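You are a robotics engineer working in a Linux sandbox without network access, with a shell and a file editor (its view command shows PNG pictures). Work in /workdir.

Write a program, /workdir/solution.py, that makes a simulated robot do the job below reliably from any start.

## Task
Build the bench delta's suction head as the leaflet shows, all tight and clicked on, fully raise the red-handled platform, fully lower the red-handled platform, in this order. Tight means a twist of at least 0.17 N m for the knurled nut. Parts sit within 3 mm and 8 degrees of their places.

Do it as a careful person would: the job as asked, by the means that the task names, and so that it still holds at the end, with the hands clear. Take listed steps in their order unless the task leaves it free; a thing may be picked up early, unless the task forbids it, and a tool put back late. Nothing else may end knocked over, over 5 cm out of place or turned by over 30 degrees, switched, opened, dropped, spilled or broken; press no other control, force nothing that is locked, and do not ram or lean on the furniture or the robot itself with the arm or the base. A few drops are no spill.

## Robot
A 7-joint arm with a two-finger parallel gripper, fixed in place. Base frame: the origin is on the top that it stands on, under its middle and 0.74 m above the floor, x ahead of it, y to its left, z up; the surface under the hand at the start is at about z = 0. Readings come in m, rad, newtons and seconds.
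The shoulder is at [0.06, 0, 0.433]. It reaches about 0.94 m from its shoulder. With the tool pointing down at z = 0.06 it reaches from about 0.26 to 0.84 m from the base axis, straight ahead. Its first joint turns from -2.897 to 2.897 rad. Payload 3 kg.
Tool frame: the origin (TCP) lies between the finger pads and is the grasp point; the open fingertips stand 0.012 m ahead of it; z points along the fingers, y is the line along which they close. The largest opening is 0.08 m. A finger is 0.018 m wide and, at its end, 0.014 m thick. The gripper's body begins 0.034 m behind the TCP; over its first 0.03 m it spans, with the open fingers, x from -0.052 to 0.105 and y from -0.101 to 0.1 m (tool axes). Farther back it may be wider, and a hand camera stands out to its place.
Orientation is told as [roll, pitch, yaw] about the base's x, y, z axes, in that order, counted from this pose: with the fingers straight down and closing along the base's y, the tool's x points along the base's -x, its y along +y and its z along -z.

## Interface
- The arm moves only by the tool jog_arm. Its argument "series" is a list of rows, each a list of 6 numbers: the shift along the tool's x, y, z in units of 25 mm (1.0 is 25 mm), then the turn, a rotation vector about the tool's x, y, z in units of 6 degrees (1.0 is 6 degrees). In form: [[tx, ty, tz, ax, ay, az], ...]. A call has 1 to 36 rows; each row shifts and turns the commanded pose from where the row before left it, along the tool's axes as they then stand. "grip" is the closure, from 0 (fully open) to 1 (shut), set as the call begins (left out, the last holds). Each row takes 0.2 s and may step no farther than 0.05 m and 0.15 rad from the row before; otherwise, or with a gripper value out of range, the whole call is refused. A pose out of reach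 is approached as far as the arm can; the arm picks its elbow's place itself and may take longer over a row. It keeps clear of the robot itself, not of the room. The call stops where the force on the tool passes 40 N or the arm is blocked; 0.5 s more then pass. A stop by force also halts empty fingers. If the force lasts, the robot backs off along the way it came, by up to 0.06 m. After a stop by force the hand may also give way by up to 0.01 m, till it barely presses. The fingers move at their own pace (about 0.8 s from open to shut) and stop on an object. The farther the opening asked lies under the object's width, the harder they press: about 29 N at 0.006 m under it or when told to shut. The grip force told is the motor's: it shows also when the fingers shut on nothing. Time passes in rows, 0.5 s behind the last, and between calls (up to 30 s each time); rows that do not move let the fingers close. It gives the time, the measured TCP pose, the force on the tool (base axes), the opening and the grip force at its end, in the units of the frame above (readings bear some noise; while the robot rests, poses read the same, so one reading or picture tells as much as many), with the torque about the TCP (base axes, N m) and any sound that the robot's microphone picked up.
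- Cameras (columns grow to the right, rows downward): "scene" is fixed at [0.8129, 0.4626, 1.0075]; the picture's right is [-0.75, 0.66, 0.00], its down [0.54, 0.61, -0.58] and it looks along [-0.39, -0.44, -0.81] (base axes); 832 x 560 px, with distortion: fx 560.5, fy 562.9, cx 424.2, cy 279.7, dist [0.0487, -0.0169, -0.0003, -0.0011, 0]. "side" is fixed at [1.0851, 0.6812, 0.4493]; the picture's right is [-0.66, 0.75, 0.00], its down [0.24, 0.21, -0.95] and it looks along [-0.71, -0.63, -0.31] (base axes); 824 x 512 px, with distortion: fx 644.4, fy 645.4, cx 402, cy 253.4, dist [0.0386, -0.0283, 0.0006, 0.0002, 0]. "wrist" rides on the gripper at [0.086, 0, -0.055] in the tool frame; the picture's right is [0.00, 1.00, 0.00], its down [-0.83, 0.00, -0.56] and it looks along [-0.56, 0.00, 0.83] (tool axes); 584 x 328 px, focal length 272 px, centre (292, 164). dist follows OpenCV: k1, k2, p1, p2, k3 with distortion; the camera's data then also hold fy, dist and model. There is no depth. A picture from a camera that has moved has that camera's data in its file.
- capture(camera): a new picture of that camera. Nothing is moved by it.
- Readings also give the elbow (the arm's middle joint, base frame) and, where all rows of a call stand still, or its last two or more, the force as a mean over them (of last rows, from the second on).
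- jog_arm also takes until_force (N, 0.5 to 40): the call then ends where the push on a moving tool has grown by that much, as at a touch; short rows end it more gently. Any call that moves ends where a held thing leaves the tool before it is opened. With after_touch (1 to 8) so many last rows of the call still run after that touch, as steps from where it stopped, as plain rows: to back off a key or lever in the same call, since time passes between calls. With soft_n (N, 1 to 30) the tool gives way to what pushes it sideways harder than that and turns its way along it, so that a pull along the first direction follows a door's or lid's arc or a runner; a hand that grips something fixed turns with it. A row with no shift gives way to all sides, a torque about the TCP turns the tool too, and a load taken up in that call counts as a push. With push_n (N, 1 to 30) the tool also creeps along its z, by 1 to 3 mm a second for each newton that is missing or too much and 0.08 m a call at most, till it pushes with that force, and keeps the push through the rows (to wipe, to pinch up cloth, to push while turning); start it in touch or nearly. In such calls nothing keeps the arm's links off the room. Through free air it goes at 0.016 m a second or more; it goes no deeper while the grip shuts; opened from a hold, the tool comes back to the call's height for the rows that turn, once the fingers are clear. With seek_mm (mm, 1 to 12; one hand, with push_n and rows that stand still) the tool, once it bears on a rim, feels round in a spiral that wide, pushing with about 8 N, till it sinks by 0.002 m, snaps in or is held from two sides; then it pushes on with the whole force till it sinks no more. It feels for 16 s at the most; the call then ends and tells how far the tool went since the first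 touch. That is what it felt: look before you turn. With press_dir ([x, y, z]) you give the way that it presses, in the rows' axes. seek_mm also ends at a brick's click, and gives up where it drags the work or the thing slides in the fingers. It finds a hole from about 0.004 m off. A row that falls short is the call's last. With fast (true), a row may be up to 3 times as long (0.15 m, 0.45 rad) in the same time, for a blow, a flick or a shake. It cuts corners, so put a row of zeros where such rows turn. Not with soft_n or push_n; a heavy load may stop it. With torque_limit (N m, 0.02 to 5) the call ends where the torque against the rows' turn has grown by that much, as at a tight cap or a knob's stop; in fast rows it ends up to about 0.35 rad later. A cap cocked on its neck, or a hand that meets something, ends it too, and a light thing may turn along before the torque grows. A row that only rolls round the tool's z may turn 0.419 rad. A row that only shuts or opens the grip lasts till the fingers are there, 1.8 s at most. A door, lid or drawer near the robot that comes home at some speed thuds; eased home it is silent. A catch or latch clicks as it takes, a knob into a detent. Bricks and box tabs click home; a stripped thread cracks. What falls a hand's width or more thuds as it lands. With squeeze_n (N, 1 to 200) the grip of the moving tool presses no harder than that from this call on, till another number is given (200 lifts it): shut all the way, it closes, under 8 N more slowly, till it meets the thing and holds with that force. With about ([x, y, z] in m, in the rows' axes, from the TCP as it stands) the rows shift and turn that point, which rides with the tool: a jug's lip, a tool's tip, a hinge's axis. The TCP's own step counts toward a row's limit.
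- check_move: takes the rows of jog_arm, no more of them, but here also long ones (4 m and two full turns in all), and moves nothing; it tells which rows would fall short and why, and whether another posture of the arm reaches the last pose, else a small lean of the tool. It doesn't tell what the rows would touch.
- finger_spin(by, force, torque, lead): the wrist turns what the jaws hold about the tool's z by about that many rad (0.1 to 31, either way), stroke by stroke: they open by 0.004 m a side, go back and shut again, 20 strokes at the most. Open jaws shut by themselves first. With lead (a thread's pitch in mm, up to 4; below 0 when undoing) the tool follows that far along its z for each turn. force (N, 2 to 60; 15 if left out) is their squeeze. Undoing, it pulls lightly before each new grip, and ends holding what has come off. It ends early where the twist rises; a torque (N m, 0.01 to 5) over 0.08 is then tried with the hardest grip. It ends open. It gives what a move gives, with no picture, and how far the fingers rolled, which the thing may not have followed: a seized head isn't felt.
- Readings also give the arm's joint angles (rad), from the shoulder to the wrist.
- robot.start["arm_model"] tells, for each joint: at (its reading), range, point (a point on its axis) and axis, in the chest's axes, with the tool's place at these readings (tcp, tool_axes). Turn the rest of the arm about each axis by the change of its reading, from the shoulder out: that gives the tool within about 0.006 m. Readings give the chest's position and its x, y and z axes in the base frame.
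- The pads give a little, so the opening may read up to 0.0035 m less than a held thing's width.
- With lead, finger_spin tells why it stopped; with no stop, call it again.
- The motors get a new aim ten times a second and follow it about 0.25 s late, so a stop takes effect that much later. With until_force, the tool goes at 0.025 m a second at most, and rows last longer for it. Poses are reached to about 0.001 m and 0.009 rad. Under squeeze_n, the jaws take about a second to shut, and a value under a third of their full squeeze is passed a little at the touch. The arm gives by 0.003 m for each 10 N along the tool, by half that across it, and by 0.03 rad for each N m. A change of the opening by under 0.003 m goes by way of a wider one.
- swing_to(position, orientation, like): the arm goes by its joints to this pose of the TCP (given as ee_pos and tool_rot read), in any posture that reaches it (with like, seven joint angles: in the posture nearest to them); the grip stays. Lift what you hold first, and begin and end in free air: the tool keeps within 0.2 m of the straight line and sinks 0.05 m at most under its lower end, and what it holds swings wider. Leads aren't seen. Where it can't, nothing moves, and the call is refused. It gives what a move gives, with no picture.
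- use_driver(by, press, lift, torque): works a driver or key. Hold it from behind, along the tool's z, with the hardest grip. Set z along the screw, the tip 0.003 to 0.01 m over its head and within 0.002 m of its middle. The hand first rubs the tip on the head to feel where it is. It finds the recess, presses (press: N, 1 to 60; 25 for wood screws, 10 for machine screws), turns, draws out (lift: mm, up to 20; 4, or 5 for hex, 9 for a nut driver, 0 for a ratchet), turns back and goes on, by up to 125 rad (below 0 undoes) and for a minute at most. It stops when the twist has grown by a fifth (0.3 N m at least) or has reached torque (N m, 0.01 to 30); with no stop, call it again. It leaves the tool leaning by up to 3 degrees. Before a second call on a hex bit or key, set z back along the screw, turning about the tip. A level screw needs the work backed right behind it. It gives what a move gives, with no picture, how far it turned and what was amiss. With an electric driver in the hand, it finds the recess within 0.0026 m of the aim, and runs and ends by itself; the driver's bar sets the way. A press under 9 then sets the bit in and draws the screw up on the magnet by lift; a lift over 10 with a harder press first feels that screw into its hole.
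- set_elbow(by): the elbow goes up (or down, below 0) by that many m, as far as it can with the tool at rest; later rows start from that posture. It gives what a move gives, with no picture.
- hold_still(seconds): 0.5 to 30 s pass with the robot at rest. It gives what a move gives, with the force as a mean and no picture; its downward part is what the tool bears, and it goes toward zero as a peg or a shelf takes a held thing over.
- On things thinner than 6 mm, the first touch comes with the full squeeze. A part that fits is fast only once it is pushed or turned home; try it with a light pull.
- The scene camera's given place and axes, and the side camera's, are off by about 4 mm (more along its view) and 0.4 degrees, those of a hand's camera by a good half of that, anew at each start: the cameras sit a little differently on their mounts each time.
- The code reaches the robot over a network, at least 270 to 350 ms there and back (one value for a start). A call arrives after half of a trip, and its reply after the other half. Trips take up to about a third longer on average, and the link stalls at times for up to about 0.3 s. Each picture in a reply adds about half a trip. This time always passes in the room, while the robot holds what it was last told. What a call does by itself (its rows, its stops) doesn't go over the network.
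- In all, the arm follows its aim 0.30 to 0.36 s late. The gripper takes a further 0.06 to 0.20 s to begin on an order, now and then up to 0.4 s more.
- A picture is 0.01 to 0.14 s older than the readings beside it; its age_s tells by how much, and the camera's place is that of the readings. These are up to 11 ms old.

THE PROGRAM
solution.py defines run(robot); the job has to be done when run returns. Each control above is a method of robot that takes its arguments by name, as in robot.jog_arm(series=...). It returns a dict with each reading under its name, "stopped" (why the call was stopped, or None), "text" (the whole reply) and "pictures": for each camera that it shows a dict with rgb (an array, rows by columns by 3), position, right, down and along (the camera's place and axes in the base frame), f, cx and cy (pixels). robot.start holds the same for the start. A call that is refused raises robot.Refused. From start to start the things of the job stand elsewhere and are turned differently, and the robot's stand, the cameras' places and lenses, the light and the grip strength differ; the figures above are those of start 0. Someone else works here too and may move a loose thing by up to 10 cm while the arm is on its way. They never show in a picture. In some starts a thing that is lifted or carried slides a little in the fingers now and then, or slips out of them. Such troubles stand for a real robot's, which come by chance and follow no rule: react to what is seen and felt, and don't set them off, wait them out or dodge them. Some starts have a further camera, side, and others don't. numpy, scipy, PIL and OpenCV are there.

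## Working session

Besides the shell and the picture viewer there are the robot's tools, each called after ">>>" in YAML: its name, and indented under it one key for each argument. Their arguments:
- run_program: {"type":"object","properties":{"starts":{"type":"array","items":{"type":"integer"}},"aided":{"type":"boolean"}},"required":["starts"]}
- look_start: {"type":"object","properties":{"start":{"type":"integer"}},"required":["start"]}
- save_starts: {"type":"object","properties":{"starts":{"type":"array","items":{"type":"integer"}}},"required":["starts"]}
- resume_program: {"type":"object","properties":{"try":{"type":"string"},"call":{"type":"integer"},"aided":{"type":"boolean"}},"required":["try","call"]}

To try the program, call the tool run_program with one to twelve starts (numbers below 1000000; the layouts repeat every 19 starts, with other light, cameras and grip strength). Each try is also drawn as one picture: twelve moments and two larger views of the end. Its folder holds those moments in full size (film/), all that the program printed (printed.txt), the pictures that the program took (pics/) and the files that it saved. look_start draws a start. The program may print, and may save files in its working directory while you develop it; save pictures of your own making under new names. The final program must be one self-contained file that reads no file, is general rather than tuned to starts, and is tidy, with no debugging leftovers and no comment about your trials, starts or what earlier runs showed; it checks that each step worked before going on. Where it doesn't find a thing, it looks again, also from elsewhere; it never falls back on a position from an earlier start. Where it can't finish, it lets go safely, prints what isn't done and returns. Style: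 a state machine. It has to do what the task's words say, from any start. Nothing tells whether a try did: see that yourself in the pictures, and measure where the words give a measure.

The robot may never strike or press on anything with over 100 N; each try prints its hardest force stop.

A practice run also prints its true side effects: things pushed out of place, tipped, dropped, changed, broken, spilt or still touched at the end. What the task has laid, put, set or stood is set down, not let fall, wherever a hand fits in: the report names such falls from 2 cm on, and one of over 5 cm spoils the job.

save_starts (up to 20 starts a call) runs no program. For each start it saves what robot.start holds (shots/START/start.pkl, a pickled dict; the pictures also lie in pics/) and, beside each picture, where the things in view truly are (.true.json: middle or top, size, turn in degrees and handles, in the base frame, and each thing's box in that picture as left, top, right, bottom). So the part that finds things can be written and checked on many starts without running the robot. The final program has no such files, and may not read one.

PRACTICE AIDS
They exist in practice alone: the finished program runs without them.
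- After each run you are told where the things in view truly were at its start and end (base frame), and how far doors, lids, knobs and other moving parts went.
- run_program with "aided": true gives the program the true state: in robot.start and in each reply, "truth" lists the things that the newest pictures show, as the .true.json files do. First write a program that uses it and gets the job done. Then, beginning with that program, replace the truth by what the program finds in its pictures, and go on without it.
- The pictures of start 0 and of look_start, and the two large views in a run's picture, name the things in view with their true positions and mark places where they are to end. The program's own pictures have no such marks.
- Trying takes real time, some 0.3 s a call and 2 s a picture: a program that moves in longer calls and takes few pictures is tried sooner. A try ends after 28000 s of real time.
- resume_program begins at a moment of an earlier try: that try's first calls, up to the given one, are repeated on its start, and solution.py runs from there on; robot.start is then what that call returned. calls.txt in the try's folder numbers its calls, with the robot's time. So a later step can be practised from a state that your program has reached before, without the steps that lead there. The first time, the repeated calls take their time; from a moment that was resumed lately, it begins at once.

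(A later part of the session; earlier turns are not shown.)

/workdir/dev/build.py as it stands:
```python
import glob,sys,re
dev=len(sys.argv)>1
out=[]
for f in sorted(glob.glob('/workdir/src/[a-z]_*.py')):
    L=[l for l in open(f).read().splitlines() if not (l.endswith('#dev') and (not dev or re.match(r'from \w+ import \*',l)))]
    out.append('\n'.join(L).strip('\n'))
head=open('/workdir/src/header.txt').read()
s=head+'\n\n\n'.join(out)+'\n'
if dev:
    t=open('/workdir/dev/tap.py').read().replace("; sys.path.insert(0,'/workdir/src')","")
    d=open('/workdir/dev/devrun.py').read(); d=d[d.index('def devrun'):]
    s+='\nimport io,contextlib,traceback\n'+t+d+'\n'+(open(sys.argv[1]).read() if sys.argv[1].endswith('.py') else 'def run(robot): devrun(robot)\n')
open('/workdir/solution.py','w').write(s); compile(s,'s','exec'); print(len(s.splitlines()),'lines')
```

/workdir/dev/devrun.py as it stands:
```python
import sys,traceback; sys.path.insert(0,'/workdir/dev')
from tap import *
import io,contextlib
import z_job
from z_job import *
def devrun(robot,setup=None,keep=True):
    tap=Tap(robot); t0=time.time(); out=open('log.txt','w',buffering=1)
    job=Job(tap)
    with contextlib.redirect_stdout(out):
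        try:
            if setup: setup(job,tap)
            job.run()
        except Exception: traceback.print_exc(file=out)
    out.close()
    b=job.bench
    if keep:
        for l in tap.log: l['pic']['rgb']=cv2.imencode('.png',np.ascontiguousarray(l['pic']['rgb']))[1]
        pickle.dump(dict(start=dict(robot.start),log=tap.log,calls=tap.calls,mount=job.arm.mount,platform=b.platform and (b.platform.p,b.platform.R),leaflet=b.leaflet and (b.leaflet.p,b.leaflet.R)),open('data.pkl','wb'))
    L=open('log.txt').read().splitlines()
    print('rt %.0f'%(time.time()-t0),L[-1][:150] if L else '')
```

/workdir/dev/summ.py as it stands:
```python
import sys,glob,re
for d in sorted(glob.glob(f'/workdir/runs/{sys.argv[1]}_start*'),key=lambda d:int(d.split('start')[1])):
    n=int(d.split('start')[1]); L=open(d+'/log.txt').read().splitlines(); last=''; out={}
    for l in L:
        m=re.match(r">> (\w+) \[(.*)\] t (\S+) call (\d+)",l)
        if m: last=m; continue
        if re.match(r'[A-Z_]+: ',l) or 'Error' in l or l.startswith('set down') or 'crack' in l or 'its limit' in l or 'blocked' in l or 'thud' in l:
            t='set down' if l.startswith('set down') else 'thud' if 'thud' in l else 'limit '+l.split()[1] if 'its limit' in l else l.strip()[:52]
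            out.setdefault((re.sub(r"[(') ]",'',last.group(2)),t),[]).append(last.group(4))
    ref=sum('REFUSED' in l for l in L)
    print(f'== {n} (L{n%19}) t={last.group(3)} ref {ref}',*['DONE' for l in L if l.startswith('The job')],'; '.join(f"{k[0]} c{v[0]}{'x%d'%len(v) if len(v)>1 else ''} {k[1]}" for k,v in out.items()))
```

>>> run_program:
  starts: [24,25,28,30,34]
  aided: true

```text
start 24: the program ran to its end; ended at 276 s after 106 calls; force stops 0; side effects: none; picture: runs/024_start24/film.png
truly, at the start (base frame, m): bench delta middle [0.456, 0.053, 0.035], turned 135.0 degrees; star gasket middle [0.712, -0.051, 0.023], turned 144.0 degrees; star manifold middle [0.633, -0.16, 0.026], turned 144.0 degrees; brass filter middle [0.22, 0.355, 0.007], turned 40.0 degrees; brass filter middle [0.225, 0.124, 0.008], turned -49.0 degrees; brass filter middle [0.21, 0.46, 0.007], turned 78.0 degrees; blue ejector middle [0.392, 0.398, 0.007], turned 152.0 degrees; knurled nut middle [0.502, 0.264, 0.007], turned -19.0 degrees; knurled nut middle [0.312, 0.152, 0.015], turned 68.0 degrees; knurled nut middle [0.317, 0.335, 0.015], turned -76.0 degrees; knurled nut middle [0.42, 0.354, 0.007], turned -166.0 degrees; small suction cup middle [0.355, 0.221, 0.022], turned -1.0 degrees; small suction cup middle [0.243, 0.248, 0.022], turned 128.0 degrees; small suction cup middle [0.24, 0.369, 0.013], turned -136.0 degrees; white muffler middle [0.201, 0.288, 0.019], turned -38.0 degrees; red-handled platform middle [0.465, 0.063, 0.137], slid to 0.0001 (shut 0.0, open 0.06)
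truly, at the end (base frame, m): bench delta middle [0.456, 0.053, 0.035], turned 135.0 degrees; star gasket middle [0.712, -0.051, 0.023], turned 144.0 degrees; star manifold middle [0.633, -0.16, 0.026], turned 144.0 degrees; brass filter middle [0.218, 0.354, 0.007], turned 41.0 degrees; brass filter middle [0.225, 0.124, 0.008], turned -49.0 degrees; brass filter middle [0.21, 0.46, 0.007], turned 78.0 degrees; blue ejector middle [0.392, 0.398, 0.007], turned 152.0 degrees; knurled nut middle [0.502, 0.264, 0.007], turned -19.0 degrees; knurled nut middle [0.312, 0.152, 0.015], turned 68.0 degrees; knurled nut middle [0.317, 0.335, 0.015], turned -76.0 degrees; knurled nut middle [0.42, 0.354, 0.007], turned -166.0 degrees; small suction cup middle [0.355, 0.221, 0.022], turned -1.0 degrees; small suction cup middle [0.243, 0.248, 0.022], turned 128.0 degrees; small suction cup middle [0.443, 0.103, 0.201], turned -11.0 degrees; white muffler middle [0.201, 0.288, 0.019], turned -38.0 degrees; red-handled platform middle [0.465, 0.063, 0.137], slid to 0.0 (shut 0.0, open 0.06)
truly, parts that move: red-handled platform slides from 0 (shut) to 60 (open) mm: 0.1 at the start, -0 to 2.3 on the way, 0 at the end
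rt 320 Not done: raise the platform, lower the platform

start 25: the program ran to its end; ended at 531 s after 209 calls; force stops 0; side effects: none; picture: runs/024_start25/film.png
truly, at the start (base frame, m): bench delta middle [0.45, 0.366, 0.035], turned 79.0 degrees; star gasket middle [0.692, 0.396, 0.023], turned 174.0 degrees; star manifold middle [0.763, 0.246, 0.014], turned -133.0 degrees; brass filter middle [0.036, 0.359, 0.007], turned -178.0 degrees; brass filter middle [0.187, 0.474, 0.007], turned 114.0 degrees; brass filter middle [0.029, 0.395, 0.007], turned -165.0 degrees; blue ejector middle [0.25, 0.365, 0.015], turned 102.0 degrees; knurled nut middle [0.185, 0.233, 0.015], turned -103.0 degrees; knurled nut middle [0.258, 0.304, 0.015], turned -17.0 degrees; knurled nut middle [0.273, 0.466, 0.011], turned 123.0 degrees; knurled nut middle [0.129, 0.455, 0.015], turned -130.0 degrees; small suction cup middle [0.136, 0.266, 0.022], turned 113.0 degrees; small suction cup middle [0.203, 0.418, 0.022], turned -60.0 degrees; small suction cup middle [0.035, 0.267, 0.014], turned 138.0 degrees; white muffler middle [0.233, 0.196, 0.008], turned 5.0 degrees; red-handled platform middle [0.463, 0.363, 0.137], slid to 0.0004 (shut 0.0, open 0.06)
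truly, at the end (base frame, m): bench delta middle [0.45, 0.366, 0.035], turned 79.0 degrees; star gasket middle [0.692, 0.396, 0.023], turned 174.0 degrees; star manifold middle [0.763, 0.246, 0.014], turned -133.0 degrees; brass filter middle [0.036, 0.359, 0.007], turned -178.0 degrees; brass filter middle [0.187, 0.474, 0.007], turned 114.0 degrees; brass filter middle [0.029, 0.395, 0.007], turned -165.0 degrees; blue ejector middle [0.249, 0.363, 0.015], turned 102.0 degrees; knurled nut middle [0.184, 0.232, 0.015], turned -103.0 degrees; knurled nut middle [0.257, 0.303, 0.015], turned -17.0 degrees; knurled nut middle [0.484, 0.405, 0.183], turned 109.0 degrees; knurled nut middle [0.127, 0.453, 0.015], turned -130.0 degrees; small suction cup middle [0.135, 0.264, 0.022], turned 113.0 degrees; small suction cup middle [0.201, 0.416, 0.022], turned -60.0 degrees; small suction cup middle [0.035, 0.267, 0.014], turned 138.0 degrees; white muffler middle [0.398, 0.376, 0.197], turned -172.0 degrees; red-handled platform middle [0.463, 0.363, 0.137], slid to 0.0 (shut 0.0, open 0.06)
truly, parts that move: red-handled platform slides from 0 (shut) to 60 (open) mm: 0.4 at the start, 0 to 0.4 on the way, 0 at the end
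rt 578 Not done: raise the platform, lower the platform

start 28: the program ran to its end; ended at 132 s after 52 calls; force stops 0; side effects: none; picture: runs/024_start28/film.png
truly, at the start (base frame, m): bench delta middle [0.26, -0.185, 0.035], turned 90.0 degrees; star gasket middle [0.327, -0.431, 0.023], turned 103.0 degrees; star manifold middle [0.195, -0.461, 0.026], turned 103.0 degrees; brass filter middle [0.284, 0.203, 0.007], turned -8.0 degrees; brass filter middle [0.454, -0.192, 0.007], turned -3.0 degrees; brass filter middle [0.354, 0.144, 0.015], turned 0.0 degrees; blue ejector middle [0.416, 0.077, 0.015], turned -104.0 degrees; knurled nut middle [0.154, 0.235, 0.007], turned 94.0 degrees; knurled nut middle [0.478, 0.011, 0.007], turned -11.0 degrees; knurled nut middle [0.441, -0.134, 0.007], turned 33.0 degrees; knurled nut middle [0.282, 0.099, 0.015], turned -177.0 degrees; small suction cup middle [0.24, 0.124, 0.022], turned -5.0 degrees; small suction cup middle [0.259, 0.023, 0.022], turned -87.0 degrees; small suction cup middle [0.317, 0.027, 0.022], turned 37.0 degrees; white muffler middle [0.391, 0.246, 0.011], turned -138.0 degrees; red-handled platform middle [0.273, -0.185, 0.137], slid to 0.0001 (shut 0.0, open 0.06)
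truly, at the end (base frame, m): bench delta middle [0.26, -0.185, 0.035], turned 90.0 degrees; star gasket middle [0.327, -0.431, 0.023], turned 103.0 degrees; star manifold middle [0.195, -0.461, 0.026], turned 103.0 degrees; brass filter middle [0.284, 0.203, 0.007], turned -8.0 degrees; brass filter middle [0.454, -0.192, 0.007], turned -3.0 degrees; brass filter middle [0.354, 0.144, 0.015], turned 0.0 degrees; blue ejector middle [0.416, 0.077, 0.015], turned -104.0 degrees; knurled nut middle [0.286, -0.14, 0.183], turned 4.0 degrees; knurled nut middle [0.478, 0.011, 0.007], turned -11.0 degrees; knurled nut middle [0.441, -0.134, 0.007], turned 33.0 degrees; knurled nut middle [0.282, 0.099, 0.015], turned -177.0 degrees; small suction cup middle [0.24, 0.124, 0.022], turned -5.0 degrees; small suction cup middle [0.259, 0.023, 0.022], turned -87.0 degrees; small suction cup middle [0.317, 0.027, 0.022], turned 37.0 degrees; white muffler middle [0.391, 0.246, 0.011], turned -138.0 degrees; red-handled platform middle [0.273, -0.185, 0.137], slid to 0.0 (shut 0.0, open 0.06)
truly, parts that move: red-handled platform slides from 0 (shut) to 60 (open) mm: 0.1 at the start, -0 to 0.1 on the way, 0 at the end
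rt 166 Not done: raise the platform, lower the platform

start 30: the program ran to its end; ended at 146 s after 54 calls; force stops 0; side effects: none; picture: runs/024_start30/film.png
truly, at the start (base frame, m): bench delta middle [0.527, -0.017, 0.035], turned 135.0 degrees; star gasket middle [0.758, -0.146, 0.023], turned 139.0 degrees; star manifold middle [0.699, -0.297, 0.014], turned -47.0 degrees; brass filter middle [0.244, 0.271, 0.007], turned -21.0 degrees; brass filter middle [0.634, 0.128, 0.007], turned 171.0 degrees; brass filter middle [0.363, 0.37, 0.007], turned 38.0 degrees; blue ejector middle [0.56, 0.163, 0.007], turned -141.0 degrees; knurled nut middle [0.478, 0.26, 0.011], turned -146.0 degrees; knurled nut middle [0.27, 0.346, 0.007], turned 88.0 degrees; knurled nut middle [0.533, 0.238, 0.007], turned -71.0 degrees; knurled nut middle [0.221, 0.206, 0.007], turned 30.0 degrees; small suction cup middle [0.163, 0.197, 0.014], turned -59.0 degrees; small suction cup middle [0.303, 0.109, 0.022], turned 5.0 degrees; small suction cup middle [0.433, 0.354, 0.014], turned 74.0 degrees; white muffler middle [0.385, 0.124, 0.019], turned -100.0 degrees; red-handled platform middle [0.536, -0.008, 0.137], slid to 0.0001 (shut 0.0, open 0.06)
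truly, at the end (base frame, m): bench delta middle [0.527, -0.017, 0.035], turned 135.0 degrees; star gasket middle [0.758, -0.146, 0.023], turned 139.0 degrees; star manifold middle [0.699, -0.297, 0.014], turned -47.0 degrees; brass filter middle [0.244, 0.271, 0.007], turned -21.0 degrees; brass filter middle [0.634, 0.128, 0.007], turned 171.0 degrees; brass filter middle [0.363, 0.37, 0.007], turned 38.0 degrees; blue ejector middle [0.56, 0.163, 0.007], turned -141.0 degrees; knurled nut middle [0.478, 0.26, 0.011], turned -146.0 degrees; knurled nut middle [0.27, 0.346, 0.007], turned 88.0 degrees; knurled nut middle [0.533, 0.238, 0.007], turned -71.0 degrees; knurled nut middle [0.221, 0.206, 0.007], turned 30.0 degrees; small suction cup middle [0.513, 0.033, 0.201], turned -44.0 degrees; small suction cup middle [0.303, 0.109, 0.022], turned 5.0 degrees; small suction cup middle [0.433, 0.354, 0.014], turned 74.0 degrees; white muffler middle [0.385, 0.124, 0.019], turned -100.0 degrees; red-handled platform middle [0.536, -0.008, 0.137], slid to 0.0 (shut 0.0, open 0.06)
truly, parts that move: red-handled platform slides from 0 (shut) to 60 (open) mm: 0.1 at the start, -0 to 0.1 on the way, 0 at the end
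rt 177 Not done: raise the platform, lower the platform

start 34: the program ran to its end; ended at 151 s after 56 calls; force stops 0; side effects: none; picture: runs/024_start34/film.png
truly, at the start (base frame, m): bench delta middle [0.31, -0.185, 0.035], turned 90.0 degrees; star gasket middle [0.378, -0.452, 0.023], turned 96.0 degrees; star manifold middle [0.26, -0.542, 0.014], turned 8.0 degrees; brass filter middle [0.431, 0.045, 0.015], turned -22.0 degrees; brass filter middle [0.172, 0.142, 0.007], turned 13.0 degrees; brass filter middle [0.189, 0.238, 0.007], turned 161.0 degrees; blue ejector middle [0.364, 0.166, 0.015], turned 3.0 degrees; knurled nut middle [0.504, 0.079, 0.007], turned 79.0 degrees; knurled nut middle [0.507, 0.175, 0.007], turned -179.0 degrees; knurled nut middle [0.493, 0.017, 0.007], turned 134.0 degrees; knurled nut middle [0.277, 0.155, 0.015], turned 86.0 degrees; small suction cup middle [0.296, 0.018, 0.022], turned -158.0 degrees; small suction cup middle [0.371, 0.031, 0.022], turned -164.0 degrees; small suction cup middle [0.463, -0.097, 0.014], turned 105.0 degrees; white muffler middle [0.432, 0.207, 0.011], turned 97.0 degrees; red-handled platform middle [0.323, -0.185, 0.137], slid to 0.0001 (shut 0.0, open 0.06)
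truly, at the end (base frame, m): bench delta middle [0.31, -0.185, 0.035], turned 90.0 degrees; star gasket middle [0.378, -0.452, 0.023], turned 96.0 degrees; star manifold middle [0.26, -0.542, 0.014], turned 8.0 degrees; brass filter middle [0.431, 0.045, 0.015], turned -22.0 degrees; brass filter middle [0.336, -0.141, 0.145], turned -49.0 degrees; brass filter middle [0.189, 0.238, 0.007], turned 161.0 degrees; blue ejector middle [0.364, 0.166, 0.015], turned 3.0 degrees; knurled nut middle [0.504, 0.079, 0.007], turned 79.0 degrees; knurled nut middle [0.507, 0.175, 0.007], turned -179.0 degrees; knurled nut middle [0.493, 0.017, 0.007], turned 134.0 degrees; knurled nut middle [0.277, 0.155, 0.015], turned 86.0 degrees; small suction cup middle [0.296, 0.018, 0.022], turned -158.0 degrees; small suction cup middle [0.371, 0.031, 0.022], turned -164.0 degrees; small suction cup middle [0.463, -0.097, 0.014], turned 105.0 degrees; white muffler middle [0.432, 0.207, 0.011], turned 97.0 degrees; red-handled platform middle [0.323, -0.185, 0.137], slid to 0.0 (shut 0.0, open 0.06)
truly, parts that move: red-handled platform slides from 0 (shut) to 60 (open) mm: 0.1 at the start, 0 to 0.1 on the way, 0 at the end
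rt 183 Not done: raise the platform, lower the platform
```

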